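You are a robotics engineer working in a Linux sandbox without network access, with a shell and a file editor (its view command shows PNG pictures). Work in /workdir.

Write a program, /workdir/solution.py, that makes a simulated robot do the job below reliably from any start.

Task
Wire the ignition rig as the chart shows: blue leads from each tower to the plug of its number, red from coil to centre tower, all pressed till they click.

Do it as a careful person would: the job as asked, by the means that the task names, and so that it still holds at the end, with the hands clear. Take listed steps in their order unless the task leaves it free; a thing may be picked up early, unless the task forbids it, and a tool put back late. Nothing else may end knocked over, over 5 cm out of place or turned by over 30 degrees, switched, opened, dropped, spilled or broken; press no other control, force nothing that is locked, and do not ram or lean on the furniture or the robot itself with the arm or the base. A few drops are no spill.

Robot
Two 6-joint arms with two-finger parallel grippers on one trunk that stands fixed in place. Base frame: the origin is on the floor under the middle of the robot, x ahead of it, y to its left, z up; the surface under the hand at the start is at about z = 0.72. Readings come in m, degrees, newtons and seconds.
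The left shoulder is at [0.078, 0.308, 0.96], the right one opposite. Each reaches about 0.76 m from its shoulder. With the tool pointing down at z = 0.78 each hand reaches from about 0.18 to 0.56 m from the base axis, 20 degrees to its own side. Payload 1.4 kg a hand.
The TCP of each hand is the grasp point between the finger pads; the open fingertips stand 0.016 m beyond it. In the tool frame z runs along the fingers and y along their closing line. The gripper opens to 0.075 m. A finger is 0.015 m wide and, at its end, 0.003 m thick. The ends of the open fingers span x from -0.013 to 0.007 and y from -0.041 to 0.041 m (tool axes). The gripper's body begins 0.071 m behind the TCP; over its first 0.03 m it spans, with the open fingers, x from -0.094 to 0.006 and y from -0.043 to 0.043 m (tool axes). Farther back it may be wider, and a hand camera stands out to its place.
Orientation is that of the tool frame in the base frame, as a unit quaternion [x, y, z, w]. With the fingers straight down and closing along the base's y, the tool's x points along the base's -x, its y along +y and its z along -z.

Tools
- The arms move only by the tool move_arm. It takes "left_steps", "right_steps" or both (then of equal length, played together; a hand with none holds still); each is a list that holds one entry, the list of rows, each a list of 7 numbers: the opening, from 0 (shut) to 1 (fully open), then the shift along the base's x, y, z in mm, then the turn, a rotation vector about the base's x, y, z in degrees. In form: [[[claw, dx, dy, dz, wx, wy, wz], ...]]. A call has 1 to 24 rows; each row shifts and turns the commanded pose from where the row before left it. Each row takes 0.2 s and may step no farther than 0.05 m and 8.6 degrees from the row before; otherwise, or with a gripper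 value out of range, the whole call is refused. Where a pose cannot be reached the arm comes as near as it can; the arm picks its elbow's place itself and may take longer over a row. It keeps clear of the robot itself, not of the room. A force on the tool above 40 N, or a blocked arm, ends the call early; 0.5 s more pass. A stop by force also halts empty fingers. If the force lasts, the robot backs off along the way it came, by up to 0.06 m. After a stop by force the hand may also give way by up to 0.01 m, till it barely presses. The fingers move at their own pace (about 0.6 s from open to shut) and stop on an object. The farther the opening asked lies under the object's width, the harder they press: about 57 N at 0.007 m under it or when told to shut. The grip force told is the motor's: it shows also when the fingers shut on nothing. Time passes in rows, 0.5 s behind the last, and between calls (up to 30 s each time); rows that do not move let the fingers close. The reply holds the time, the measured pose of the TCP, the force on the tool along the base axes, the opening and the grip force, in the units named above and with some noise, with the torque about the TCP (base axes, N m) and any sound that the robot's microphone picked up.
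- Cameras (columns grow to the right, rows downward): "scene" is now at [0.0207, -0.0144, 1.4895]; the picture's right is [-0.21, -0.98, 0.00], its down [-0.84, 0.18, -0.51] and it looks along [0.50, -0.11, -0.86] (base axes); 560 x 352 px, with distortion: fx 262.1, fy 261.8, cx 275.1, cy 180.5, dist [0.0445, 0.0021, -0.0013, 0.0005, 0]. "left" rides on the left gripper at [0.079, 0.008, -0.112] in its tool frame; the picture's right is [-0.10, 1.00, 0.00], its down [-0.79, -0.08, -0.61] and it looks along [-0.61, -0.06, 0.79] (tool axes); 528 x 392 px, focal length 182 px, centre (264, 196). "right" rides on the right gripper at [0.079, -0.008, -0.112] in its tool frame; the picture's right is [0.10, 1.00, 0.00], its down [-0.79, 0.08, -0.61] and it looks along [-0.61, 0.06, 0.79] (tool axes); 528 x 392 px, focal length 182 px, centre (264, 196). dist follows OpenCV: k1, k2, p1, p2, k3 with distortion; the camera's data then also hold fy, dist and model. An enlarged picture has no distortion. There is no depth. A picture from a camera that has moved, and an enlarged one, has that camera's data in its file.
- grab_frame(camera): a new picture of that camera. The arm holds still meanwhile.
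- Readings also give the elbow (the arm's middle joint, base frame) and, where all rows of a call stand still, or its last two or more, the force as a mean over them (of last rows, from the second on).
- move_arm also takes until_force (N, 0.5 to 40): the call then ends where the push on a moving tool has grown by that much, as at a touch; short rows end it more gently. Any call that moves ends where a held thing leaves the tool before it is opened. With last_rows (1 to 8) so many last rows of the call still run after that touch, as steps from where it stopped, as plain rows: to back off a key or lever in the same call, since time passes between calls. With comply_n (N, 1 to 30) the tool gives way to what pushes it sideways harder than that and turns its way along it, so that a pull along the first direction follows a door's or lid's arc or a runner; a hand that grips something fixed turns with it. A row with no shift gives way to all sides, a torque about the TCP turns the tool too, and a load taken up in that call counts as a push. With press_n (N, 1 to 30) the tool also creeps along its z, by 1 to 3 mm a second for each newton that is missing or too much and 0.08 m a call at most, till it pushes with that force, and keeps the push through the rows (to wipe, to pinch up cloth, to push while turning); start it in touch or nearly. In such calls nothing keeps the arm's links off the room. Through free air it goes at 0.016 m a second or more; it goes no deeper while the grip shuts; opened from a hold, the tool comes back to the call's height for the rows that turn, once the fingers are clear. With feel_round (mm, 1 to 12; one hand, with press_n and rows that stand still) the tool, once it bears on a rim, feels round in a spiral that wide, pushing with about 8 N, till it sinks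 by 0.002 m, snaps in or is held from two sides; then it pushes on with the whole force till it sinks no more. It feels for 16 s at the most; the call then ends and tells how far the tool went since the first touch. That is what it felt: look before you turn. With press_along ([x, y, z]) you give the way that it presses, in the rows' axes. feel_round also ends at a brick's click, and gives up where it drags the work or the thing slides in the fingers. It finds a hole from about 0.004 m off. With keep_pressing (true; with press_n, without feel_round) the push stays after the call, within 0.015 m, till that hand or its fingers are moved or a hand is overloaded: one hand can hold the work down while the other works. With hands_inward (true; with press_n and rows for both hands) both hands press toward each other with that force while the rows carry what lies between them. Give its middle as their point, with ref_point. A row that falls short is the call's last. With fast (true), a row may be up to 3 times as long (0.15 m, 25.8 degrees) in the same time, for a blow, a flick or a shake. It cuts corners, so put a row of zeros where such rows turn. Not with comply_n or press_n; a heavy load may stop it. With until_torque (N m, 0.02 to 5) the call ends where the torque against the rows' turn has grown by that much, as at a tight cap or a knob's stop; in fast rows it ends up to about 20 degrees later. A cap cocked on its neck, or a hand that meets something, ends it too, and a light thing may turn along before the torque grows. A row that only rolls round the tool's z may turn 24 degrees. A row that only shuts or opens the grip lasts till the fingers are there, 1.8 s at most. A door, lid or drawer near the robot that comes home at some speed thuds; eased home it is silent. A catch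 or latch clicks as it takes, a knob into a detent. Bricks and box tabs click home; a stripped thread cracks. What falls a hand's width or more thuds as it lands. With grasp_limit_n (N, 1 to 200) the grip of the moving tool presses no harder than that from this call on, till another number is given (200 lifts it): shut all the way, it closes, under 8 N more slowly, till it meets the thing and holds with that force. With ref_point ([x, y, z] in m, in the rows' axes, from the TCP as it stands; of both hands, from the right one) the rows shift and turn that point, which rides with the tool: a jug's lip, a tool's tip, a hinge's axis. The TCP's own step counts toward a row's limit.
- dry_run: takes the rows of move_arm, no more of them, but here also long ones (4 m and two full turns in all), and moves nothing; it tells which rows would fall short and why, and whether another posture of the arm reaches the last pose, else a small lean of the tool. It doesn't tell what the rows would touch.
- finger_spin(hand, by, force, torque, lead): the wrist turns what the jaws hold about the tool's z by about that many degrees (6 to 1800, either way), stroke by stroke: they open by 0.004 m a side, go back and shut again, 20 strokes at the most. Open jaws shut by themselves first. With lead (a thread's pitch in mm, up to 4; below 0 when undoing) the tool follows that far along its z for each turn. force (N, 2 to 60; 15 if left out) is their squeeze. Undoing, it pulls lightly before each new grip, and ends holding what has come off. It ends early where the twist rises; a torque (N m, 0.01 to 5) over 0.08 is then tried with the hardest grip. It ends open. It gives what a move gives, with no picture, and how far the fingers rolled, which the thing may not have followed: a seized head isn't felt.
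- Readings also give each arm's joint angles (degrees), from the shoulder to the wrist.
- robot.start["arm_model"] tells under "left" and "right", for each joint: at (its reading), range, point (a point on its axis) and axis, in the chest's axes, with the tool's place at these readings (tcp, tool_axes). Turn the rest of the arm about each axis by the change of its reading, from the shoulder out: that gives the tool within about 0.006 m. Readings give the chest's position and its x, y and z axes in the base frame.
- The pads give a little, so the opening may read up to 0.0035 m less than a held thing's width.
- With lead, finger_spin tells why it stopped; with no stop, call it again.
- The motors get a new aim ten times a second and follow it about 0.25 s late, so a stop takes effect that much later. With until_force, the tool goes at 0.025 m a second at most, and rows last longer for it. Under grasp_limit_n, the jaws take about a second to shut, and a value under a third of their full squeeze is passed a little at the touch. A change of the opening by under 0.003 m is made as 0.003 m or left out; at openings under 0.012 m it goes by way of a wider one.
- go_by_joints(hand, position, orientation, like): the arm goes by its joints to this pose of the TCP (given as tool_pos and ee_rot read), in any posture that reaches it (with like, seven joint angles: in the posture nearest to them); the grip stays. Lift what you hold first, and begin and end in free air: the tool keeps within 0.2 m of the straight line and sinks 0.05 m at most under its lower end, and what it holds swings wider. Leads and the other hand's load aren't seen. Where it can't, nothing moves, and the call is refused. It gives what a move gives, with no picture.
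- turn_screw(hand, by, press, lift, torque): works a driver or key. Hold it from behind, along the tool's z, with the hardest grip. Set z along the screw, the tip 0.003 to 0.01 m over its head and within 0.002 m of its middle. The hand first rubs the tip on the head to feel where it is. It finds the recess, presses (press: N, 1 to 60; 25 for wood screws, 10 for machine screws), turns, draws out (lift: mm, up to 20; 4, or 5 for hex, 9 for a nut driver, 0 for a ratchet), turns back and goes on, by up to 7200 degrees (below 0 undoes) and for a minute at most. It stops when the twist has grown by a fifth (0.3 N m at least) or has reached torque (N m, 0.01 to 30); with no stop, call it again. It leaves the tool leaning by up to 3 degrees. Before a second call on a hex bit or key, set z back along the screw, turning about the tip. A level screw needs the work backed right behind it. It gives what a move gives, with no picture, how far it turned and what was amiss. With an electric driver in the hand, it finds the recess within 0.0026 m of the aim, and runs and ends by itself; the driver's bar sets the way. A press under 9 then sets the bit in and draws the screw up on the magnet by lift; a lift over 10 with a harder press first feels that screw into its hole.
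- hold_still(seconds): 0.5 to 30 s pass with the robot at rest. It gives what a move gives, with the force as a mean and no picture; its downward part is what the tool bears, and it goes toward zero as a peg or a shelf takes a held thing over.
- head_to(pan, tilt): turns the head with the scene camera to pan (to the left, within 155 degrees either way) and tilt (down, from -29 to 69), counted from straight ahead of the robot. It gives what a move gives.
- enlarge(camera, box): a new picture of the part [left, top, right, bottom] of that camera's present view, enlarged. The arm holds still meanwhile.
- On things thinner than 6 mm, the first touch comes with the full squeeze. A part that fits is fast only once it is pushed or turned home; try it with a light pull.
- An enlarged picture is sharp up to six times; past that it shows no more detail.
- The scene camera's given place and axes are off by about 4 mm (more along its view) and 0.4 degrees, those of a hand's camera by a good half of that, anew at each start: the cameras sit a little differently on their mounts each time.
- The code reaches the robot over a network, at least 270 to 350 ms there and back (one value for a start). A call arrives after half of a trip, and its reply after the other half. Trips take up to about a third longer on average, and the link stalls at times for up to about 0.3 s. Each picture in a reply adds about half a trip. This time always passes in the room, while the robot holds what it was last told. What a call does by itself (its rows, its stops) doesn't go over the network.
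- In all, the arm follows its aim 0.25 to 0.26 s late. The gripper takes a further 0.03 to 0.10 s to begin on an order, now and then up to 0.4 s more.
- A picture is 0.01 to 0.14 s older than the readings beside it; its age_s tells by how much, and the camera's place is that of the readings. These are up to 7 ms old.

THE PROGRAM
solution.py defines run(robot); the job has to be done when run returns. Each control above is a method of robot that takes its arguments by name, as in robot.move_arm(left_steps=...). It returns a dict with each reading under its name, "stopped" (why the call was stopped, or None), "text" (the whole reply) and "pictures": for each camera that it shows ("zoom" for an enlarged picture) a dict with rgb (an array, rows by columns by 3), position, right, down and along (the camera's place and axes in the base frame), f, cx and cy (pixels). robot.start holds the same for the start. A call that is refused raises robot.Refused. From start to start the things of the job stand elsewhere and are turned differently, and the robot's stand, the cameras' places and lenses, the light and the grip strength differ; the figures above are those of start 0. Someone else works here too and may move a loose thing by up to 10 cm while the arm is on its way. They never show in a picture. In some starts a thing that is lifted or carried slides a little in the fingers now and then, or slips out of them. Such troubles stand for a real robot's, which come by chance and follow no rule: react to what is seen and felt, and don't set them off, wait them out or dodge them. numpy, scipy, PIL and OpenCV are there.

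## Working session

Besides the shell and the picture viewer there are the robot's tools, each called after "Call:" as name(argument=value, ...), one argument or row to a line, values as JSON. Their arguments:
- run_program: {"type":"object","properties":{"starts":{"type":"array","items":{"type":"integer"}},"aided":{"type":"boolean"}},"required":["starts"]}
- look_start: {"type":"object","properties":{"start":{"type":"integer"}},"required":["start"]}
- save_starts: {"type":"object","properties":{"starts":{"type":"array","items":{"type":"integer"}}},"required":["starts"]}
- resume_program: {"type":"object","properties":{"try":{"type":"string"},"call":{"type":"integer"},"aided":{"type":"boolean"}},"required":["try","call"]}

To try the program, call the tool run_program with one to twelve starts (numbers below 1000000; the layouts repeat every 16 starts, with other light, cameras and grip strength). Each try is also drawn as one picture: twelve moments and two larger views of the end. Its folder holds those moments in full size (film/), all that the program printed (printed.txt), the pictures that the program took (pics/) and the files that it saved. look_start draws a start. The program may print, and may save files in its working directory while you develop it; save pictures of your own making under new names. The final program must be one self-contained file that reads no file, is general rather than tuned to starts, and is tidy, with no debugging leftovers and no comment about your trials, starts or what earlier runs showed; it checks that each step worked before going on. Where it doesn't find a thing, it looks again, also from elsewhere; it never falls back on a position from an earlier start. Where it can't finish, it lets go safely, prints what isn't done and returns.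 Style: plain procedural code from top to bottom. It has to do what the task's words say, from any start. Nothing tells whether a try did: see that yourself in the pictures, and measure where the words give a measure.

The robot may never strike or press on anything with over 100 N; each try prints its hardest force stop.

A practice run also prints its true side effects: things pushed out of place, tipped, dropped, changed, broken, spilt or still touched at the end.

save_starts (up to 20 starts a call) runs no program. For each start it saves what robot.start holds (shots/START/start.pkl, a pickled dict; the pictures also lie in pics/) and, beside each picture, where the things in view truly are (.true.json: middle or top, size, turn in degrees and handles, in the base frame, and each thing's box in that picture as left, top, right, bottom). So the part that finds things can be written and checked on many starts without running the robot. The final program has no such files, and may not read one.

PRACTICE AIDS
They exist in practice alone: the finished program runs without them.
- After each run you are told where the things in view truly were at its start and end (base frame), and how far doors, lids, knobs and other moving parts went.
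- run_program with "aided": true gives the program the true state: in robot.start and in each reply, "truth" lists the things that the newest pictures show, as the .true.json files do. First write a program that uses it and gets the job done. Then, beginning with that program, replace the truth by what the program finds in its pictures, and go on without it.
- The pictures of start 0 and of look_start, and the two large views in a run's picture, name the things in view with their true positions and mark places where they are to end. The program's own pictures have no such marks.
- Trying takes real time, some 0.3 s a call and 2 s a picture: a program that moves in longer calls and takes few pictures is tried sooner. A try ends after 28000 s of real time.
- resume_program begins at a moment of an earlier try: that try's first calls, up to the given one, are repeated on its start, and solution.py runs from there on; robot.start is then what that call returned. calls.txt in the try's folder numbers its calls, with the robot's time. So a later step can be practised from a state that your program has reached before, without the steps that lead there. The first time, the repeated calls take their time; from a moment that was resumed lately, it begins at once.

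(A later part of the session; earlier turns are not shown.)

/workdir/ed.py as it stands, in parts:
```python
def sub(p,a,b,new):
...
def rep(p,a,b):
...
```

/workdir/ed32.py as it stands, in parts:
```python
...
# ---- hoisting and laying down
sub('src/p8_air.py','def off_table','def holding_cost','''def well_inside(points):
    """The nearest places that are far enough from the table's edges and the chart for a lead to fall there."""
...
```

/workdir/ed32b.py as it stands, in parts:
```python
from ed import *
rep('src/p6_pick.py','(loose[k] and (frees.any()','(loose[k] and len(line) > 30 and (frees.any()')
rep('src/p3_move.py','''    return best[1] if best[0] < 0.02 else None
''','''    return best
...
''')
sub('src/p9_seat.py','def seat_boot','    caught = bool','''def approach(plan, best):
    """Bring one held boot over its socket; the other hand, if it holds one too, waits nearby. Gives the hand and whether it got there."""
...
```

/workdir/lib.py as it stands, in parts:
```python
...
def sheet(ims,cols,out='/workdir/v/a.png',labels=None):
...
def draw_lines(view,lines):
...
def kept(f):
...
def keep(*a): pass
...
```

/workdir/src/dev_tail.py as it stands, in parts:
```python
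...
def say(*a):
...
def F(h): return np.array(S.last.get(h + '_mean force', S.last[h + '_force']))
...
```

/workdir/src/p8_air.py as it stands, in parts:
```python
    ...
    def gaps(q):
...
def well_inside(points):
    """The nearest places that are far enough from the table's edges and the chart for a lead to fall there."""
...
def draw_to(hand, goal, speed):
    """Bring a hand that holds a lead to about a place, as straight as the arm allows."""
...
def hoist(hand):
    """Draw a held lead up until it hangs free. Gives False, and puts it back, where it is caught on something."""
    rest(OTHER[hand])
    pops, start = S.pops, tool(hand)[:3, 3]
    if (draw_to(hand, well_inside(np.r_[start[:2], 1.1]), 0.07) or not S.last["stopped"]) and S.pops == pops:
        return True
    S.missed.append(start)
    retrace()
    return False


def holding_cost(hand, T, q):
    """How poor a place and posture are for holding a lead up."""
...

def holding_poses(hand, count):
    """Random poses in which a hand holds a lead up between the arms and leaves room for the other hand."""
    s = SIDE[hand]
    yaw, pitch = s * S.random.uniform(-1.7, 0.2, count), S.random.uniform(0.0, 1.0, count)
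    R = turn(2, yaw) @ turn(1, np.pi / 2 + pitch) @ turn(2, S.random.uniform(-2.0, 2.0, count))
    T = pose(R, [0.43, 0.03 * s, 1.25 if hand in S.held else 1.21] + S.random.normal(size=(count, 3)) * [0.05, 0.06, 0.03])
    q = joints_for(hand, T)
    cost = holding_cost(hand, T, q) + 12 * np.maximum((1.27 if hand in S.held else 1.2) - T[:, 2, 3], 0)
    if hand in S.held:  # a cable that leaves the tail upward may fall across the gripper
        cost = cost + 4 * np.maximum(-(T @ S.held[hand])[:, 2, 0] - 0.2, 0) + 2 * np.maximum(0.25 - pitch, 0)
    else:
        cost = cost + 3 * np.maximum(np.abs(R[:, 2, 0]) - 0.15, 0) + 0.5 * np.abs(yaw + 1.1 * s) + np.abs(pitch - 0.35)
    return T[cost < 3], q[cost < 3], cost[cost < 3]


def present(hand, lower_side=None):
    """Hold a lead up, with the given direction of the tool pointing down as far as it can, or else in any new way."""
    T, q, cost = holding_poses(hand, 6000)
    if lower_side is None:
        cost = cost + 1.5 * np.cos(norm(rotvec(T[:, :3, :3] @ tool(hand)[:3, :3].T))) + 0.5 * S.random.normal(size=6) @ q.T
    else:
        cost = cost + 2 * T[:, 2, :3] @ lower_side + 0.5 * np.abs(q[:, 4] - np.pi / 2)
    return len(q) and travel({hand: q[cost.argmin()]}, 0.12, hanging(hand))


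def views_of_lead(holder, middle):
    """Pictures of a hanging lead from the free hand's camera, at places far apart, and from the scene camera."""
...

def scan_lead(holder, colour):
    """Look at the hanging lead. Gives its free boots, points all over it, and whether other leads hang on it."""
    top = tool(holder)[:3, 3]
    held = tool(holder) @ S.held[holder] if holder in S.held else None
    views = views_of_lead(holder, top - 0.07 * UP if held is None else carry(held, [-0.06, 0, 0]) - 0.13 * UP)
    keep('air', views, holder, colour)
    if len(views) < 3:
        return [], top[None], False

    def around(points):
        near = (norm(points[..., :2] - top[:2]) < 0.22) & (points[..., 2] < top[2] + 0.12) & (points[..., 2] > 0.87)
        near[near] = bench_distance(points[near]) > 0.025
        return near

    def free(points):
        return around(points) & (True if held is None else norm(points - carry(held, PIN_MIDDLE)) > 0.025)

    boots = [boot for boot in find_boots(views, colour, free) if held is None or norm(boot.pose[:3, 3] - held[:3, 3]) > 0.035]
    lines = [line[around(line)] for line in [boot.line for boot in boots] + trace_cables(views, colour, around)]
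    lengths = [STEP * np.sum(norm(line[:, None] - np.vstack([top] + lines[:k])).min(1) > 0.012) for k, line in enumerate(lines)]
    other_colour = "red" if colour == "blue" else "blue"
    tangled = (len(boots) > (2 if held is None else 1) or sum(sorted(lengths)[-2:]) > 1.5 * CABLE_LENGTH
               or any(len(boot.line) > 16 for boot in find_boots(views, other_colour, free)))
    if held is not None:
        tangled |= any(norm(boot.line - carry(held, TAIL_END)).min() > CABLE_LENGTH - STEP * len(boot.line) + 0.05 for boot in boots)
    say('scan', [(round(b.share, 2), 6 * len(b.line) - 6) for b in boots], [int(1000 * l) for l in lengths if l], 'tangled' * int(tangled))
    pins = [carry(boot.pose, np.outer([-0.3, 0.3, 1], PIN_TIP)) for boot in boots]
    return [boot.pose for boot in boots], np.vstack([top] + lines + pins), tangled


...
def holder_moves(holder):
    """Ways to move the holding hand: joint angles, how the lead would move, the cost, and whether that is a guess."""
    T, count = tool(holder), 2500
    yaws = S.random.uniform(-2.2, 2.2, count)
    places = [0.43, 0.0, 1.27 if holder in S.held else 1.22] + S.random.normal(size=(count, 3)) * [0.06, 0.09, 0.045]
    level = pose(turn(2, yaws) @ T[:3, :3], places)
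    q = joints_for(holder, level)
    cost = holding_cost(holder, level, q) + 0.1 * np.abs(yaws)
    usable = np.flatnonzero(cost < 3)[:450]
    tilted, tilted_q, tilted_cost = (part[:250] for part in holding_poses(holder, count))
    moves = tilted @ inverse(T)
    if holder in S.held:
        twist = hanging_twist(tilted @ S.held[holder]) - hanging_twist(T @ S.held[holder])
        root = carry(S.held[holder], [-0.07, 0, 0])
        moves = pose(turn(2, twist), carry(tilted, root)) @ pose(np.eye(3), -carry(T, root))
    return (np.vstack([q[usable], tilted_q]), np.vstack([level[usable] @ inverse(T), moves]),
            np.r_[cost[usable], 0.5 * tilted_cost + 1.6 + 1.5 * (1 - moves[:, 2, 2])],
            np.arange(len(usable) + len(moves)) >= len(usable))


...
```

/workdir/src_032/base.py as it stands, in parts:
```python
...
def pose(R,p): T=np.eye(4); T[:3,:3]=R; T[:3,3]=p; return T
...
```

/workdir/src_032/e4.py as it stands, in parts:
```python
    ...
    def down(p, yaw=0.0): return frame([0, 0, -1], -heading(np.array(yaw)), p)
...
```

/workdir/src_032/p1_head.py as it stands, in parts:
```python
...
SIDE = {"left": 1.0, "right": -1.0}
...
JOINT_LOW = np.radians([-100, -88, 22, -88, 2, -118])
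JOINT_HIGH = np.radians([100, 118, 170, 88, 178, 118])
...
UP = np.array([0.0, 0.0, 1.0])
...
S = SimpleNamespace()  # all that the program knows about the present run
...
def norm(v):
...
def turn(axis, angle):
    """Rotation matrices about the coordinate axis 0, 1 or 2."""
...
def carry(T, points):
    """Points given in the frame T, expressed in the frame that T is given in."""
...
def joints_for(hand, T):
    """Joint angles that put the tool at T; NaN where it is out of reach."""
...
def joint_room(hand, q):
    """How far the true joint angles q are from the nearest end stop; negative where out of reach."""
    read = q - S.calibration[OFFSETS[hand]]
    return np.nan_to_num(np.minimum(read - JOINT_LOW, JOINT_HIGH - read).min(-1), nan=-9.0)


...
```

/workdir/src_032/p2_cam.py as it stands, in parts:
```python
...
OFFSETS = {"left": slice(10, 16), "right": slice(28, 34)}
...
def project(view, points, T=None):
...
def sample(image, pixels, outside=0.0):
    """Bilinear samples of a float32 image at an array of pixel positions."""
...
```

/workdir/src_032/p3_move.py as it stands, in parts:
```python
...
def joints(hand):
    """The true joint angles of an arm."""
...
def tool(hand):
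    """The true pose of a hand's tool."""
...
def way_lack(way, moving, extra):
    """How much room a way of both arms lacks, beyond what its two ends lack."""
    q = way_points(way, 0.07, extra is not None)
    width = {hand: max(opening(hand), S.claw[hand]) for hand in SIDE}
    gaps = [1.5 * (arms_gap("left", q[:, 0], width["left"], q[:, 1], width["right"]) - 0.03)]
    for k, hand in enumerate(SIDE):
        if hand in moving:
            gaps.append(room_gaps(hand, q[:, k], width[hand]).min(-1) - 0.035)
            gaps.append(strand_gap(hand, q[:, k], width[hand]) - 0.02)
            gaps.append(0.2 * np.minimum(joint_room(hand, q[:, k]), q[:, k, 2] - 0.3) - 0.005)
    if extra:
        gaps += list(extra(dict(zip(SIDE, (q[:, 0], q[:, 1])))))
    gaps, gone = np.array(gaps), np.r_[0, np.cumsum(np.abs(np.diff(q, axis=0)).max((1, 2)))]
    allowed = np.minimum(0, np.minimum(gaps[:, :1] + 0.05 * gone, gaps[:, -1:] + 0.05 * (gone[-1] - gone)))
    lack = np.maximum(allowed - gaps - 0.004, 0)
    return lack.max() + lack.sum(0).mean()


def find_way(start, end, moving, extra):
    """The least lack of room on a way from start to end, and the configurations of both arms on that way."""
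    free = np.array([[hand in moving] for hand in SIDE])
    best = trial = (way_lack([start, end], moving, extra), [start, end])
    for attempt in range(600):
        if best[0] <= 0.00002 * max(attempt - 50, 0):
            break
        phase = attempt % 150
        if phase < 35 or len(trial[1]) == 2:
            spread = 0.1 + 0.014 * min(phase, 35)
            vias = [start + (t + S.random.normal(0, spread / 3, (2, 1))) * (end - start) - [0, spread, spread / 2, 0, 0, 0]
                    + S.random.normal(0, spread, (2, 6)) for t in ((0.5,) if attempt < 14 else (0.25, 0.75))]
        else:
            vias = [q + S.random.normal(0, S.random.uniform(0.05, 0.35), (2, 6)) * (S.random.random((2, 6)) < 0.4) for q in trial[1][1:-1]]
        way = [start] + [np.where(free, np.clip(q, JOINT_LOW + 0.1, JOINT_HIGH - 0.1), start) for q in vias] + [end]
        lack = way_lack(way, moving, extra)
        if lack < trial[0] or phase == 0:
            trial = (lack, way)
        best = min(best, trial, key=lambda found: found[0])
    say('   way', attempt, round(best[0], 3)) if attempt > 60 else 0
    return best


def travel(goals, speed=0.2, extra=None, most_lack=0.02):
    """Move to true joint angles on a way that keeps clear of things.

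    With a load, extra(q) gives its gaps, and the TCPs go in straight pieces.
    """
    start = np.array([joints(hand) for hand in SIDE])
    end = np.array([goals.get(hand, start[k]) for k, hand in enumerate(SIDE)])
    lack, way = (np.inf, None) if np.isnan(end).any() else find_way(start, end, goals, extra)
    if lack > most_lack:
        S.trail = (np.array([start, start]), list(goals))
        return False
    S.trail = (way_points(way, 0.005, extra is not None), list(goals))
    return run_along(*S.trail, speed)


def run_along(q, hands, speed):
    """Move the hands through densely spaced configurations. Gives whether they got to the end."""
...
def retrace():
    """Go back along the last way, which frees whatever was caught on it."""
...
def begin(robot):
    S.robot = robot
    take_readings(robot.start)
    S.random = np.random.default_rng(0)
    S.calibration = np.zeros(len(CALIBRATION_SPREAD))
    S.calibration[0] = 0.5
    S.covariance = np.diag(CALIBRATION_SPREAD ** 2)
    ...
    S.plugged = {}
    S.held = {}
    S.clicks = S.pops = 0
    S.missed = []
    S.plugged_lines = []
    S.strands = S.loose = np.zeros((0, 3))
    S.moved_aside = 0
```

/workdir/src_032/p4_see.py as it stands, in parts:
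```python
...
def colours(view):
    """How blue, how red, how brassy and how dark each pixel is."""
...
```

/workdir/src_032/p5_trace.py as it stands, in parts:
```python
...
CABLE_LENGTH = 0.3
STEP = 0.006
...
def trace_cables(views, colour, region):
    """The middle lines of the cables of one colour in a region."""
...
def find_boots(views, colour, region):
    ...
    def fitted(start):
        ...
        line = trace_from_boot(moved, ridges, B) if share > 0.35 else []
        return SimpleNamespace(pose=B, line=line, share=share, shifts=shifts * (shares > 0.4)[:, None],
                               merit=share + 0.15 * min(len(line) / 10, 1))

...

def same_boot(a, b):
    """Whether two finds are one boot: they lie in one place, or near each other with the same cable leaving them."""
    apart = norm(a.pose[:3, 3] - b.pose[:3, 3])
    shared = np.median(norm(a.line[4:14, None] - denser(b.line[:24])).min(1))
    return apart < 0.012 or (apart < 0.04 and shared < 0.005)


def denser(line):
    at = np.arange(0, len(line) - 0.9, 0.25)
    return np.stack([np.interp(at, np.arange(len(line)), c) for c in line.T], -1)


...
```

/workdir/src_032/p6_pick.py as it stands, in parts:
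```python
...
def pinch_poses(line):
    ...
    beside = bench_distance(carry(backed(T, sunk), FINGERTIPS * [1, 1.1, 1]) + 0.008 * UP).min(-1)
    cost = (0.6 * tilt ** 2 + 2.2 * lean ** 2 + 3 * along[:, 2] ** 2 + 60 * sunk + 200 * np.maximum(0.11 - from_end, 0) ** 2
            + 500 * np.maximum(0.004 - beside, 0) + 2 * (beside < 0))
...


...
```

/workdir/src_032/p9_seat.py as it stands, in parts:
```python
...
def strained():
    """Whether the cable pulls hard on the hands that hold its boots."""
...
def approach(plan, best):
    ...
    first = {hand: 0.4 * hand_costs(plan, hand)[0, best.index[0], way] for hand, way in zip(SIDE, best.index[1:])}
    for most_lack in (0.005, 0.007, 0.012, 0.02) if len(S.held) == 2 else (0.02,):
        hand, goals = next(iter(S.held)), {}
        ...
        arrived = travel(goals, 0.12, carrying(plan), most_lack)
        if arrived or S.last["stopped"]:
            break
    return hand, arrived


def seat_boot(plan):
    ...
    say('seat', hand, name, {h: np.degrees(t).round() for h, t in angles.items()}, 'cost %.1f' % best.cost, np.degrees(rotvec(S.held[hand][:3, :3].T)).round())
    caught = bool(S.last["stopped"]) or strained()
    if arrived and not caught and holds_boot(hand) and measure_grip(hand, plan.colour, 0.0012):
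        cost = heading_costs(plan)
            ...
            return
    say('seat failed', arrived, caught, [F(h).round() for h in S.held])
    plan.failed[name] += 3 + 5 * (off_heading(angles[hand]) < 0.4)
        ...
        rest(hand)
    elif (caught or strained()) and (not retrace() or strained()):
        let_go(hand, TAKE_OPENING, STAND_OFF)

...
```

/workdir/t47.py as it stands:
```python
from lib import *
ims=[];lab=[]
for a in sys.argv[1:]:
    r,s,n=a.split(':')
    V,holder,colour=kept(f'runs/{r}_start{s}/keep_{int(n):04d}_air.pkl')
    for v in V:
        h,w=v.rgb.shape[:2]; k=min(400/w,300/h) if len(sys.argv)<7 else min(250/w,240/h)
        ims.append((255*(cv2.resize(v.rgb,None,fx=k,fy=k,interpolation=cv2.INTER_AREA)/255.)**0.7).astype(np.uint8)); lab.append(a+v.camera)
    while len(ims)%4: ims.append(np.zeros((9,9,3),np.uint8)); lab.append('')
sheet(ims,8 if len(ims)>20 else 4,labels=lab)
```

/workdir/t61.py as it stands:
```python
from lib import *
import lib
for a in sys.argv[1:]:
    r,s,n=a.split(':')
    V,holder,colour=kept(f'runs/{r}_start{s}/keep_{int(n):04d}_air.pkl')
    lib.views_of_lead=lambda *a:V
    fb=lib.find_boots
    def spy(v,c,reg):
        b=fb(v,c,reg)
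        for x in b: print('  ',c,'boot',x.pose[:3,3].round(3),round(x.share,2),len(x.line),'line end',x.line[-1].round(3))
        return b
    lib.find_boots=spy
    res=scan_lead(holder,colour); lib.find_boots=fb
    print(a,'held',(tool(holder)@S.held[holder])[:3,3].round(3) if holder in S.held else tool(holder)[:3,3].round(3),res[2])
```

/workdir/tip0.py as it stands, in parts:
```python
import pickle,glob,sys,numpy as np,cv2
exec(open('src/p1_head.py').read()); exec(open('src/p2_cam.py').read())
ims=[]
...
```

```bash
cd /workdir && cat ed.py && cat > ed33.py <<'E'
from ed import *
# joint room: keep the wrist ahead of the shoulder's axis
rep('src/p1_head.py','''    """How far the true joint angles q are from the nearest end stop; negative where out of reach."""
    read = q - S.calibration[OFFSETS[hand]]
    return np.nan_to_num(np.minimum(read - JOINT_LOW, JOINT_HIGH - read).min(-1), nan=-9.0)''',
'''    """How far the true joint angles q are from an end stop or from turning over backward; negative where out of reach."""
    read = q - S.calibration[OFFSETS[hand]]
    slope = read[..., 1] + read[..., 2]
    ahead = 0.264 * np.sin(read[..., 1]) + 0.245 * np.sin(slope) - 0.06 * np.cos(slope) + 0.074 * np.sin(slope + read[..., 3])
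    return np.nan_to_num(np.minimum(np.minimum(read - JOINT_LOW, JOINT_HIGH - read).min(-1), 4 * (ahead - 0.06)), nan=-9.0)''')
rep('src/p3_move.py','''            gaps.append(0.2 * np.minimum(joint_room(hand, q[:, k]), q[:, k, 2] - 0.3) - 0.005)''',
'''            gaps.append(0.3 * np.minimum(joint_room(hand, q[:, k]), q[:, k, 2] - 0.3) - 0.01)''')
rep('src/p3_move.py','''    say('   way', attempt, round(best[0], 3)) if attempt > 60 else 0
    return best''','''    for _ in range(25 * (len(best[1]) > 2)):  # shorten the detour
        way = np.array(best[1])
        way[1:-1] += S.random.uniform(0, 0.3, (1, 2, 6)) * (np.linspace(start, end, len(way)) - way)[1:-1]
        best = min((way_lack(way, moving, extra), way), best, key=lambda found: found[0])
    say('   way', attempt, round(best[0], 3)) if attempt > 60 else 0
    return best''')
rep('src/p3_move.py','''    """Move to true joint angles on a way that keeps clear of things.
''','''    """Move to true joint angles on a way that keeps clear of things, and back again if something bars it.
''')
rep('src/p3_move.py','''    return run_along(*S.trail, speed)

''','''    if run_along(*S.trail, speed):
        return all(norm(joints(hand) - q) < 0.3 for hand, q in goals.items())
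    S.stops += 1
    retrace()
    return False

''')
rep('src/p3_move.py','S.clicks = S.pops = 0','S.clicks = S.pops = S.stops = 0')
rep('src/p3_move.py','S.strands = S.loose = np.zeros((0, 3))','S.strands = S.loose = S.in_the_way = np.zeros((0, 3))')
rep('src/p8_air.py','''    pops, start = S.pops, tool(hand)[:3, 3]
    if (draw_to(hand, well_inside(np.r_[start[:2], 1.1]), 0.07) or not S.last["stopped"]) and S.pops == pops:
        return True''','''    mishaps, start = S.pops + S.stops, tool(hand)[:3, 3]
    draw_to(hand, well_inside(np.r_[start[:2], 1.1]), 0.07)
    if S.pops + S.stops == mishaps:
        return True''')
rep('src/p9_seat.py','''    for most_lack in (0.005''','''    stops = S.stops
    for most_lack in (0.005''')
rep('src/p9_seat.py','''        if arrived or S.last["stopped"]:
            break
    return hand, arrived''','''        if arrived or S.stops > stops:
            break
    return hand, arrived''')
rep('src/p9_seat.py','''    caught = bool(S.last["stopped"]) or strained()
    if arrived and not caught and''','''    if arrived and not strained() and''')
rep('src/p9_seat.py','''    say('seat failed', arrived, caught, [F(h).round() for h in S.held])''','''    say('seat failed', arrived, strained(), [F(h).round() for h in S.held])''')
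rep('src/p9_seat.py','''    elif (caught or strained()) and (not retrace() or strained()):''','''    elif strained() and (not retrace() or strained()):''')
rep('src/p6_pick.py','200 * np.maximum(0.11 - from_end, 0) ** 2','450 * np.maximum(0.11 - from_end, 0) ** 2')
E
python3 ed33.py; python3 t61.py 032:7:120 032:14:111 031:10:304 032:9:77 032:2:86 032:10:84 032:12:86 032:12:328
```

```text
def sub(p,a,b,new):
    s=open(p).read(); i=s.index(a); j=s.index(b,i) if b else len(s); open(p,'w').write(s[:i]+new+s[j:])
def rep(p,a,b):
    s=open(p).read(); assert s.count(a)==1,(a,s.count(a)); open(p,'w').write(s.replace(a,b))
   blue boot [0.457 0.165 1.05 ] 0.9 31 line end [0.468 0.135 1.21 ]
   blue boot [0.469 0.173 1.045] 0.81 33 line end [0.457 0.126 1.212]
032:7:120 held [0.427 0.052 1.288] True
   blue boot [0.461 0.066 1.044] 0.8 27 line end [0.491 0.065 1.171]
   blue boot [0.499 0.073 1.013] 0.49 23 line end [0.5   0.068 1.158]
032:14:111 held [0.398 0.009 1.286] True
   blue boot [ 0.412 -0.084  1.003] 0.79 38 line end [ 0.413 -0.059  1.207]
   blue boot [ 0.432 -0.078  0.992] 0.73 30 line end [ 0.403 -0.065  1.156]
031:10:304 held [0.416 0.    1.28 ] True
   blue boot [0.398 0.102 1.116] 0.57 48 line end [ 0.492 -0.009  1.154]
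   blue boot [0.423 0.11  1.086] 0.46 52 line end [0.485 0.    1.152]
   blue boot [0.556 0.048 1.043] 0.83 20 line end [ 0.615 -0.057  1.023]
   blue boot [0.501 0.032 1.08 ] 0.52 52 line end [0.396 0.107 1.138]
032:9:77 held [0.429 0.068 1.226] True
   blue boot [0.445 0.025 1.067] 0.69 52 line end [ 0.622 -0.054  0.873]
   blue boot [0.366 0.042 1.056] 0.79 52 line end [0.443 0.002 1.083]
   blue boot [0.464 0.032 0.938] 0.87 52 line end [ 0.684 -0.122  0.8  ]
   blue boot [0.572 0.001 0.9  ] 0.64 42 line end [0.507 0.02  0.949]
   blue boot [0.352 0.062 1.   ] 0.81 52 line end [ 0.537 -0.103  0.987]
032:2:86 held [0.401 0.035 1.201] True
   blue boot [0.488 0.023 1.18 ] 0.72 49 line end [0.501 0.006 0.916]
   blue boot [0.508 0.03  1.185] 0.54 13 line end [0.489 0.002 1.251]
   blue boot [ 0.375 -0.085  1.124] 0.77 31 line end [ 0.456 -0.02   1.266]
032:10:84 held [ 0.458 -0.013  1.266] True
   blue boot [0.355 0.041 1.075] 0.66 48 line end [0.47  0.    1.127]
   blue boot [0.486 0.038 1.124] 0.69 17 line end [ 0.516 -0.054  1.094]
032:12:86 held [0.401 0.032 1.205] True
   blue boot [0.372 0.151 0.981] 0.64 52 line end [0.474 0.074 1.136]
   blue boot [0.535 0.072 1.086] 0.59 52 line end [0.358 0.131 1.056]
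   blue boot [0.365 0.126 1.026] 0.62 52 line end [0.513 0.059 1.107]
032:12:328 held [0.428 0.076 1.205] True
```

```bash
cd /workdir && cat > ed34.py <<'E'
from ed import *
rep('src/p5_trace.py','''        return SimpleNamespace(pose=B, line=line, share=share, shifts=shifts * (shares > 0.4)[:, None],
                               merit=share + 0.15 * min(len(line) / 10, 1))''',
'''        return SimpleNamespace(pose=B, line=line, share=share, shifts=shifts * (shares > 0.4)[:, None], shares=shares,
                               spots=np.array([project(view, B[:3, 3]) / view.scale for view in moved]),
                               merit=share + 0.15 * min(len(line) / 10, 1))''')
E
python3 ed34.py; cat > t61.py <<'E'
from lib import *
import lib
for a in sys.argv[1:]:
    r,s,n=a.split(':')
    V,holder,colour=kept(f'runs/{r}_start{s}/keep_{int(n):04d}_air.pkl')
    lib.views_of_lead=lambda *a:V
    fb=lib.find_boots
    def spy(v,c,reg):
        b=fb(v,c,reg)
        for x in b: print('  ',c,'boot',x.pose[:3,3].round(3),x.shares.round(2),len(x.line),'line end',x.line[-1].round(3))
        for x,y in combinations(b,2): print('     pair',(1000*norm(x.spots-y.spots)).round())
        return b
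    lib.find_boots=spy
    res=scan_lead(holder,colour); lib.find_boots=fb
    print(a,'held',(tool(holder)@S.held[holder])[:3,3].round(3) if holder in S.held else tool(holder)[:3,3].round(3),res[2])
E
python3 t61.py 032:7:120 032:14:111 031:10:304 032:9:77 032:10:84 032:12:86;  python3 t47.py 032:7:120 032:14:111 032:10:84 032:12:86
```

```text
   blue boot [0.457 0.165 1.05 ] [ 0.88  0.93 -0.12  0.9 ] 31 line end [0.468 0.135 1.21 ]
   blue boot [0.469 0.173 1.045] [0.39 0.94 0.62 0.88] 33 line end [0.457 0.126 1.212]
     pair [ 5.  1. 14.  0.]
032:7:120 held [0.427 0.052 1.288] True
   blue boot [0.461 0.066 1.044] [0.62 0.71 0.77 0.92] 27 line end [0.491 0.065 1.171]
   blue boot [0.499 0.073 1.013] [ 0.37  0.21 -0.09  0.91] 23 line end [0.5   0.068 1.158]
     pair [16. 50. 44.  1.]
032:14:111 held [0.398 0.009 1.286] True
   blue boot [ 0.412 -0.084  1.003] [ 0.9   0.67 -0.11  0.81] 38 line end [ 0.413 -0.059  1.207]
   blue boot [ 0.432 -0.078  0.992] [ 0.78 -0.04  0.67  0.74] 30 line end [ 0.403 -0.065  1.156]
     pair [ 1. 18. 20.  1.]
031:10:304 held [0.416 0.    1.28 ] True
   blue boot [0.398 0.102 1.116] [0.15 0.48 0.49 0.73] 48 line end [ 0.492 -0.009  1.154]
   blue boot [0.423 0.11  1.086] [-0.16  0.36  0.12  0.88] 52 line end [0.485 0.    1.152]
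   blue boot [0.556 0.048 1.043] [ 0.89  0.75  0.84 -0.07] 20 line end [ 0.615 -0.057  1.023]
   blue boot [0.501 0.032 1.08 ] [0.5  0.78 0.27 0.09] 52 line end [0.396 0.107 1.138]
     pair [48. 50. 43.  0.]
     pair [124. 114.  43.  79.]
     pair [62. 57.  4. 82.]
     pair [88. 65. 13. 80.]
     pair [51.  7. 40. 82.]
     pair [69. 59. 42.  8.]
032:9:77 held [0.429 0.068 1.226] True
   blue boot [0.488 0.023 1.18 ] [0.75 0.78 0.62 0.05] 49 line end [0.501 0.006 0.916]
   blue boot [0.508 0.03  1.185] [ 0.57  0.74  0.32 -0.11] 13 line end [0.489 0.002 1.251]
   blue boot [ 0.375 -0.085  1.124] [0.7  0.72 0.49 0.89] 31 line end [ 0.456 -0.02   1.266]
     pair [19. 19. 10. 21.]
     pair [123. 143. 118. 160.]
     pair [142. 160. 126. 177.]
032:10:84 held [ 0.458 -0.013  1.266] True
   blue boot [0.355 0.041 1.075] [0.62 0.68 0.65 0.65] 48 line end [0.47  0.    1.127]
   blue boot [0.486 0.038 1.124] [ 0.78  0.73  0.56 -0.09] 17 line end [ 0.516 -0.054  1.094]
     pair [142. 144. 124. 123.]
032:12:86 held [0.401 0.032 1.205] True
```

View /workdir/v/a.png

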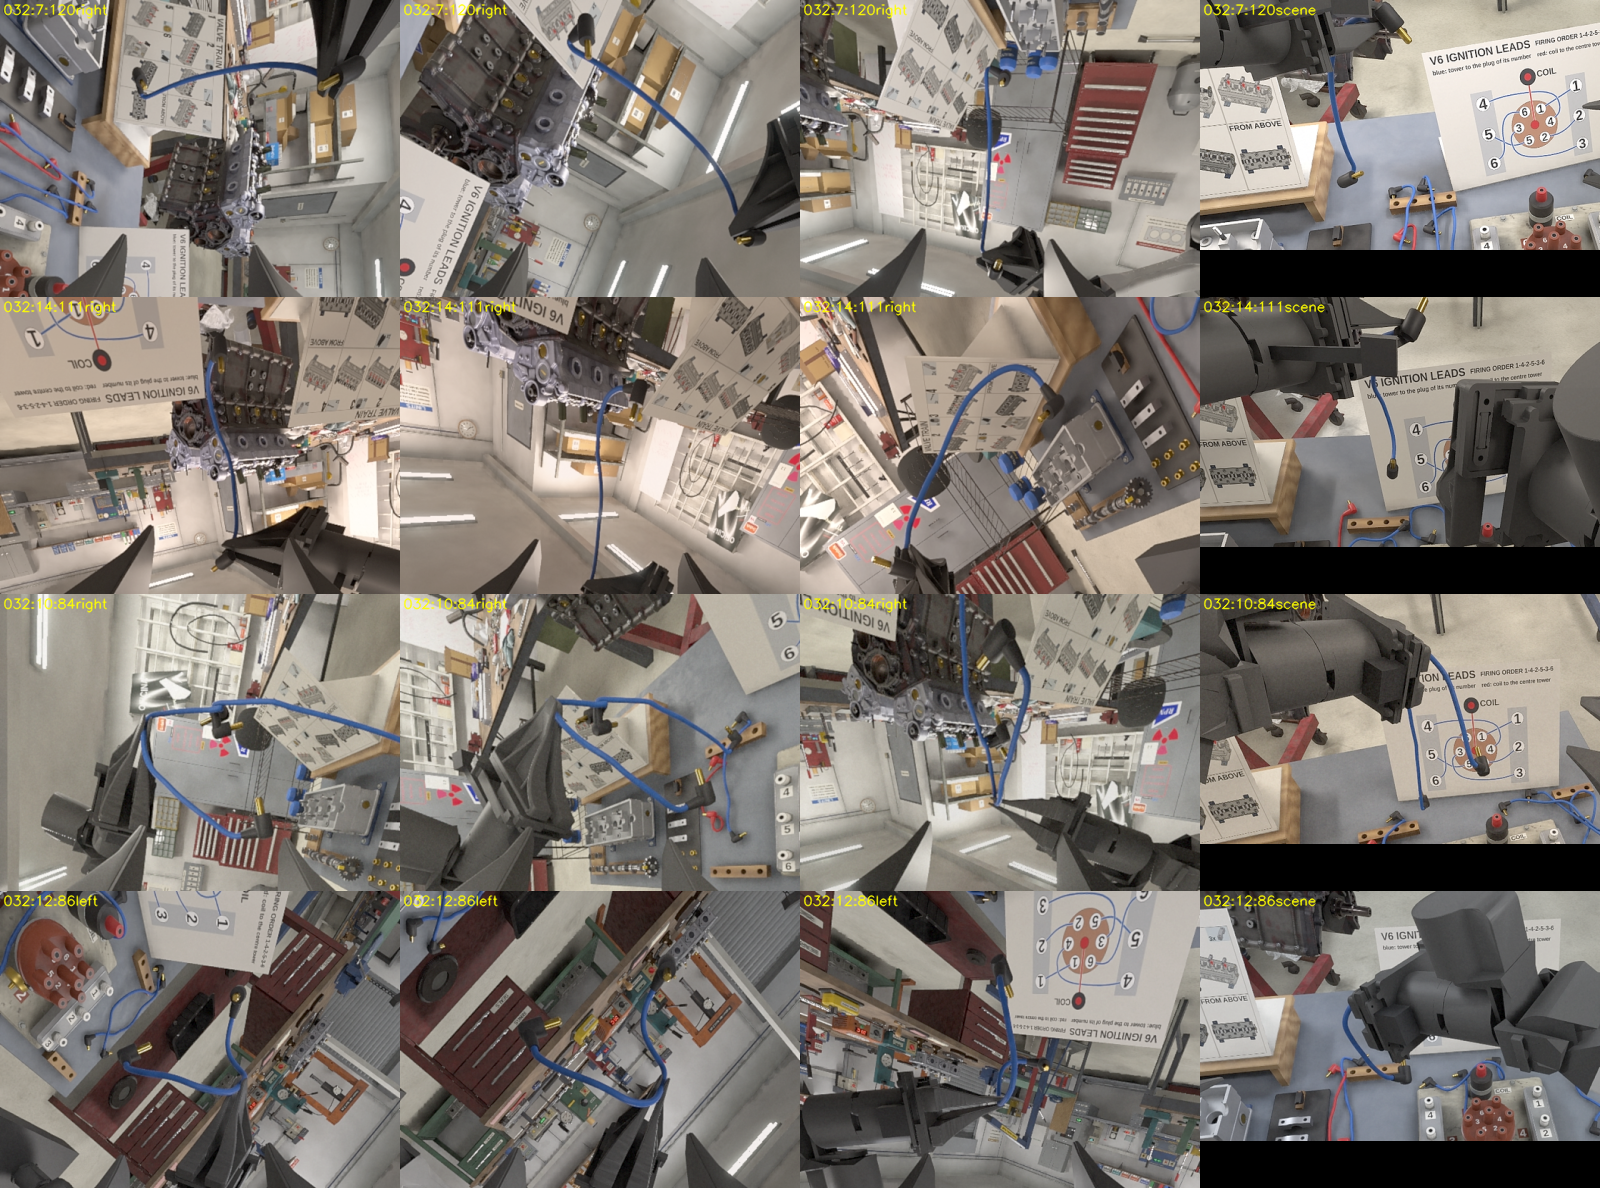

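```bash
cd /workdir && cat > ed35.py <<'E'
from ed import *
sub('src/p5_trace.py','def same_boot','def denser','''def same_boot(a, b):
    """Whether two finds are one boot: they share a place, the cable that leaves them, or their outline in some picture."""
    apart = norm(a.pose[:3, 3] - b.pose[:3, 3])
    shared = np.median(norm(a.line[4:14, None] - denser(b.line[:24])).min(1))
    alike = (norm(a.spots - b.spots) < 0.004) & (np.minimum(a.shares, b.shares) > 0.45)
    return apart < 0.012 or (apart < 0.04 and shared < 0.005) or alike.any()


''')
E
python3 ed35.py; SAY=1 python3 t61.py 032:12:86 | grep -v '   boot'; ./lg.sh 032 12 | grep scan | head -3; grep -h tangled runs/032_start*/log.txt runs/031_start*/log.txt | grep scan | cut -c1-150
```

```text
   blue boot [0.355 0.041 1.075] [0.62 0.68 0.65 0.65] 48 line end [0.47  0.    1.127]
   blue boot [0.486 0.038 1.124] [ 0.78  0.73  0.56 -0.09] 17 line end [ 0.516 -0.054  1.094]
     pair [142. 144. 124. 123.]
scan [(np.float64(0.66), 282), (np.float64(0.69), 96)] [288, 84, 216, 12, 66, 78] tangled
032:12:86 held [0.401 0.032 1.205] True
[86 200s] scan [(0.66, 282), (0.69, 96)] [288, 84, 216, 12, 66, 78] tangled
[129 298s] scan [(0.76, 294), (0.76, 306)] [300, 6] 
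[164 363s] scan [(0.8, 294)] [300] 
[84 212s cpu11] scan [(0.72, 288), (0.54, 72), (0.77, 180)] [294, 60, 180, 60, 60] tangled
[86 200s cpu10] scan [(0.66, 282), (0.69, 96)] [288, 84, 216, 12, 66, 78] tangled
[328 639s cpu51] scan [(0.64, 306), (0.59, 306), (0.62, 306)] [312, 84, 216, 24, 84] tangled
[111 256s cpu19] scan [(0.8, 156), (0.49, 132)] [162, 6, 72] tangled
[86 216s cpu13] scan [(0.69, 306), (0.79, 306), (0.87, 306), (0.64, 246), (0.81, 306)] [282, 312, 12, 120, 312, 54, 84] tangled
[120 276s cpu26] scan [(0.9, 180), (0.81, 192)] [186, 30, 102] tangled
[77 193s cpu11] scan [(0.57, 282), (0.46, 306), (0.83, 114), (0.52, 306)] [288, 42, 114, 60, 198, 30] tangled
[83 211s cpu11] scan [(0.76, 180), (0.73, 294)] [180, 300, 60, 30] tangled
[304 616s cpu49] scan [(0.79, 222), (0.73, 174)] [228, 30] tangled
[287 539s cpu44] scan [(0.87, 306)] [312, 54, 48] tangled
[228 474s cpu36] scan [(0.88, 306), (0.86, 306), (0.67, 72)] [312, 312, 36, 6, 24, 132, 66, 24] tangled
[298 625s cpu52] scan [(0.76, 294)] [300, 198, 42] tangled
[334 714s cpu65] scan [(0.84, 216), (0.73, 294)] [222, 114, 78, 252, 60, 12, 30] tangled
[85 196s cpu11] scan [(0.6, 150)] [156, 300, 120] tangled
[87 213s cpu11] scan [(0.89, 300), (0.78, 306), (0.89, 288)] [306, 312, 114] tangled
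[77 186s cpu12] scan [(0.52, 306), (0.66, 300)] [312, 6, 312, 6, 36] tangled
[119 283s cpu22] scan [(0.49, 138), (0.61, 114), (0.74, 234)] [144, 120, 240] tangled
[308 687s cpu69] scan [(0.78, 306), (0.68, 306), (0.85, 306), (0.9, 306)] [312, 312, 24, 6, 66, 36, 24] tangled
```

```bash
cd /workdir && cat > t64.py <<'E'
from lib import *
import lib
ims=[]
for a in sys.argv[1:]:
    r,s,n=a.split(':')
    V,holder,colour=kept(f'runs/{r}_start{s}/keep_{int(n):04d}_air.pkl')
    lib.views_of_lead=lambda *a:V
    L=[]
    fb,tc=lib.find_boots,lib.trace_cables
    def spy(v,c,reg):
        b=fb(v,c,reg); L.extend(x.line for x in b); return b
    def spy2(v,c,reg):
        b=tc(v,c,reg); L.extend(b); return b
    lib.find_boots,lib.trace_cables=spy,spy2
    res=scan_lead(holder,colour); lib.find_boots,lib.trace_cables=fb,tc
    print(a,res[2],[(len(l)*6,l[0].round(2),l[-1].round(2)) for l in L if len(l)>20])
    ims+=[cv2.resize(draw_lines(v,L),(440,327)) for v in V]
sheet(ims,4)
E
python3 t64.py 032:12:86 031:$(grep -l '^\[298 625s' runs/031_start*/log.txt | sed -E 's/.*start([0-9]+).*/\1/'):298 031:$(grep -l '^\[287 539s' runs/031_start*/log.txt | sed -E 's/.*start([0-9]+).*/\1/'):287
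```

```text
032:12:86 True [(288, array([0.34, 0.06, 1.09]), array([0.47, 0.  , 1.13])), (240, array([0.41, 0.08, 1.18]), array([ 0.5 , -0.13,  1.14])), (216, array([0.42, 0.04, 1.19]), array([0.35, 0.03, 1.08]))]
031:2:298 True [(300, array([0.52, 0.16, 1.02]), array([0.49, 0.17, 1.28])), (198, array([0.58, 0.11, 0.97]), array([0.48, 0.16, 0.92])), (306, array([0.52, 0.16, 1.02]), array([0.49, 0.17, 1.28]))]
031:11:287 False [(312, array([0.47, 0.01, 0.93]), array([0.41, 0.02, 1.22])), (312, array([0.47, 0.01, 0.93]), array([0.41, 0.02, 1.22])), (210, array([ 0.46, -0.12,  0.9 ]), array([ 0.59, -0.2 ,  0.77]))]
```

View /workdir/v/a.png

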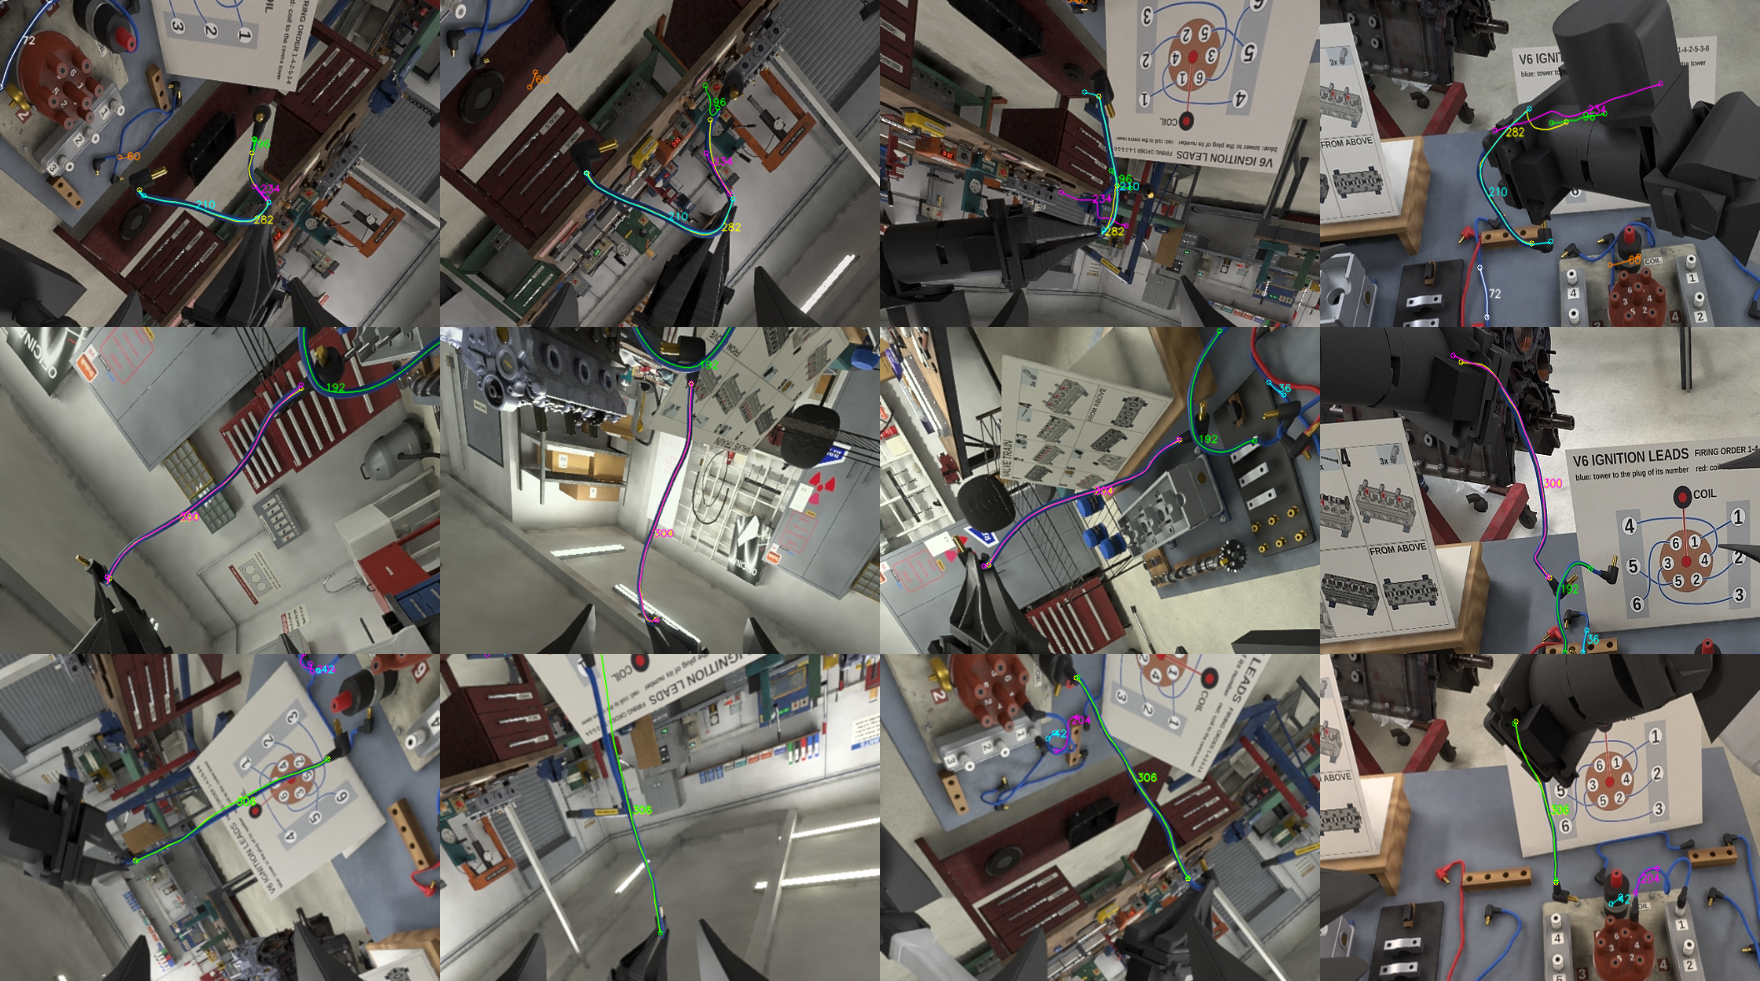

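```bash
cd /workdir && cat > ed36.py <<'E'
from ed import *
P='src/p8_air.py'
sub(P,'def holding_poses','def present','''def holding_places(hand, count, y, spread):
    """Random places between the arms at which to hold a lead up, some of them high, and what their height costs."""
    higher = 0.22 * S.random.random(count) ** 2.5
    places = [0.43, y, 1.24 if hand in S.held else 1.19] + S.random.normal(size=(count, 3)) * spread + np.outer(higher, UP)
    return places, 3 * higher


def holding_poses(hand, count):
    """Random poses in which a hand holds a lead up between the arms and leaves room for the other hand."""
    s = SIDE[hand]
    yaw, pitch = s * S.random.uniform(-1.7, 0.2, count), S.random.uniform(-0.2, 1.0, count)
    R = turn(2, yaw) @ turn(1, np.pi / 2 + pitch) @ turn(2, S.random.uniform(-2.0, 2.0, count))
    places, cost = holding_places(hand, count, 0.03 * s, [0.05, 0.06, 0.02])
    T = pose(R, places)
    q = joints_for(hand, T)
    cost = cost + holding_cost(hand, T, q) + 12 * np.maximum((1.27 if hand in S.held else 1.2) - T[:, 2, 3], 0)
    if hand in S.held:  # a cable that leaves the tail upward may fall across the gripper
        cost = cost + 4 * np.maximum(-(T @ S.held[hand])[:, 2, 0] - 0.2, 0) + 2 * np.maximum(0.25 - pitch, 0)
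    else:
        cost = cost + 3 * np.maximum(np.abs(R[:, 2, 0]) - 0.15, 0) + 0.5 * np.abs(yaw + 1.1 * s) + np.abs(pitch - 0.35)
    return T[cost < 3], q[cost < 3], cost[cost < 3]


''')
rep(P,'''    T, count = tool(holder), 2500
    yaws = S.random.uniform(-2.2, 2.2, count)
    places = [0.43, 0.0, 1.27 if holder in S.held else 1.22] + S.random.normal(size=(count, 3)) * [0.06, 0.09, 0.045]
''','''    T, count = tool(holder), 4000
    yaws = S.random.uniform(-2.2, 2.2, count)
    places, cost = holding_places(holder, count, 0.0, [0.06, 0.09, 0.03])
''')
rep(P,'cost = holding_cost(holder, level, q) + 0.1 * np.abs(yaws)\n    usable = np.flatnonzero(cost < 3)[:450]','cost = cost + holding_cost(holder, level, q) + 0.1 * np.abs(yaws)\n    usable = np.flatnonzero(cost < 3)[:550]')
rep(P,'(part[:250] for part','(part[:400] for part')
sub(P,'def scan_lead','    keep(\'air\'','''def own_length(views, colour, line, known):
    """How much of a line at least two pictures show as cable, apart from points that are known already."""
    seen = sum((sample(colours(view)[colour], project(view, line)) > 0.3)
               & (norm(project(view, line)[:, None] - project(view, known)).min(1) > 0.008 * view.scale) for view in views)
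    return STEP * np.sum(seen >= 2)


def scan_lead(holder, colour, drop):
    """Look at the hanging lead, whose ends are about that far down.

    Gives its free boots, points all over it, and whether other leads hang on it.
    """
    top = tool(holder)[:3, 3]
    held = tool(holder) @ S.held[holder] if holder in S.held else None
    views = views_of_lead(holder, (top if held is None else carry(held, [-0.07, 0, 0])) - drop * UP)
''')
rep(P,'''    lines = [line[around(line)] for line in [boot.line for boot in boots] + trace_cables(views, colour, around)]
    lengths = [STEP * np.sum(norm(line[:, None] - np.vstack([top] + lines[:k])).min(1) > 0.012) for k, line in enumerate(lines)]
''','''    lines = [line[around(line)] for line in [boot.line for boot in boots] + trace_cables(views, colour, around)]
    lengths = [own_length(views, colour, line, np.vstack([top] + lines[:k])) for k, line in enumerate(lines)]
    lines = [line for k, line in enumerate(lines) if k < len(boots) or lengths[k] > 0.4 * STEP * len(line)]
''')
rep(P,'sum(sorted(lengths)[-2:]) > 1.5 * CABLE_LENGTH','sum(sorted(lengths)[-3:]) > 1.4 * CABLE_LENGTH')
E
python3 ed36.py; cat > t65.py <<'E'
from lib import *
import lib
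out=[]
lib.say=lambda *a: out.append(a) if a[0]=='scan' else 0
for f in sorted(glob.glob('runs/03[12]_start*/keep*air.pkl'))[int(sys.argv[1])::2]:
    V,holder,colour=kept(f)
    if len(V)<3: continue
    lib.views_of_lead=lambda *a:V
    res=scan_lead(holder,colour,0.1)
    n=int(f.split('keep_')[1][:4]); old=[l for l in open(os.path.dirname(f)+'/log.txt') if l.startswith('[%d '%n) and ' scan ' in l][0]
    o=out[-1]; tot=sum(sorted(o[2])[-3:])
    print('%s:%s:%d'%(f[5:8],f.split('start')[1].split('/')[0],n),'held' if holder in S.held else 'cab',[(float(a),b) for a,b in o[1]],o[2],tot,'NEW'*bool(res[2]),'OLD'*('tangled' in old),flush=True)
E
(python3 t65.py 0 > t65a.txt 2>&1 &) ; timeout 560 python3 t65.py 1 > t65b.txt 2>&1; sleep 5; cat t65a.txt t65b.txt | wc -l; cat t65a.txt t65b.txt | awk '{t=0; for(i=1;i<=NF;i++) if ($i ~ /^[0-9]+$/) t=$i; if (t>350 || /NEW|OLD|Error/) print}' | sort
```

```text
119
031:10:304 held [(0.79, 222)] [222] 222  OLD
031:10:370 cab [(0.73, 288), (0.63, 174)] [270, 150, 42] 462 NEW 
031:10:83 cab [(0.76, 180), (0.73, 294)] [174, 288, 36] 498 NEW OLD
031:11:256 cab [(0.75, 306)] [312, 126, 78] 516 NEW 
031:11:287 held [(0.87, 306)] [312, 54, 48] 414  OLD
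031:11:325 cab [(0.79, 270), (0.69, 306)] [276, 60, 60] 396  
031:13:107 held [(0.54, 288)] [294, 60] 354  
031:15:259 cab [(0.66, 300), (0.85, 294)] [270, 120] 390  
031:2:228 cab [(0.88, 306), (0.86, 306), (0.67, 72)] [300, 312, 66, 18] 678 NEW OLD
031:2:266 cab [(0.82, 246), (0.72, 222)] [252, 108, 156, 24, 132] 540 NEW 
031:2:298 held [(0.76, 294)] [276, 198, 42] 516 NEW OLD
031:2:334 cab [(0.84, 216), (0.73, 294)] [222, 90, 78, 246, 60, 12] 558 NEW OLD
031:5:100 cab [(0.65, 288), (0.66, 306)] [294, 54, 72] 420  
031:5:149 held [(0.69, 282)] [288, 84] 372  
031:5:345 held [(0.63, 300)] [306, 18, 12, 78] 402  
031:5:353 held [(0.72, 306)] [312, 54, 42] 408  
031:5:83 cab [(0.58, 282)] [288, 54, 54] 396  
031:6:85 cab [(0.6, 150)] [156, 300, 84] 540 NEW OLD
031:7:87 cab [(0.89, 300), (0.78, 306), (0.89, 288)] [306, 294, 114] 714 NEW OLD
031:8:377 held [(0.68, 306)] [312, 60] 372  
031:9:119 cab [(0.49, 138), (0.61, 114), (0.74, 234)] [144, 120, 240] 504 NEW OLD
031:9:308 cab [(0.78, 306), (0.68, 306), (0.85, 306), (0.9, 306)] [312, 294, 24, 30, 24] 636 NEW OLD
031:9:347 cab [(0.74, 210), (0.68, 306)] [210, 174, 72] 456 NEW 
031:9:77 cab [(0.52, 306), (0.66, 300)] [312, 270, 36] 618 NEW OLD
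032:10:84 cab [(0.72, 288), (0.54, 72), (0.77, 180)] [270, 54, 168] 492 NEW OLD
032:12:367 cab [(0.79, 288), (0.74, 288)] [288, 102, 114, 78, 60] 504 NEW 
032:12:86 cab [(0.66, 282), (0.69, 96)] [288, 6, 66, 78] 432 NEW OLD
032:1:119 held [(0.78, 270)] [276, 78] 354  
032:1:263 cab [(0.8, 120), (0.82, 300)] [126, 186, 18, 72] 384  
032:1:272 cab [(0.85, 84), (0.84, 288)] [84, 246, 54] 384  
032:1:295 held [(0.8, 300)] [306, 42, 42] 390  
032:1:488 held [(0.89, 294)] [294, 90, 36] 420  
032:1:656 cab [(0.83, 306), (0.82, 294)] [312, 96] 408  
032:1:690 held [] [300, 18, 42] 360  
```

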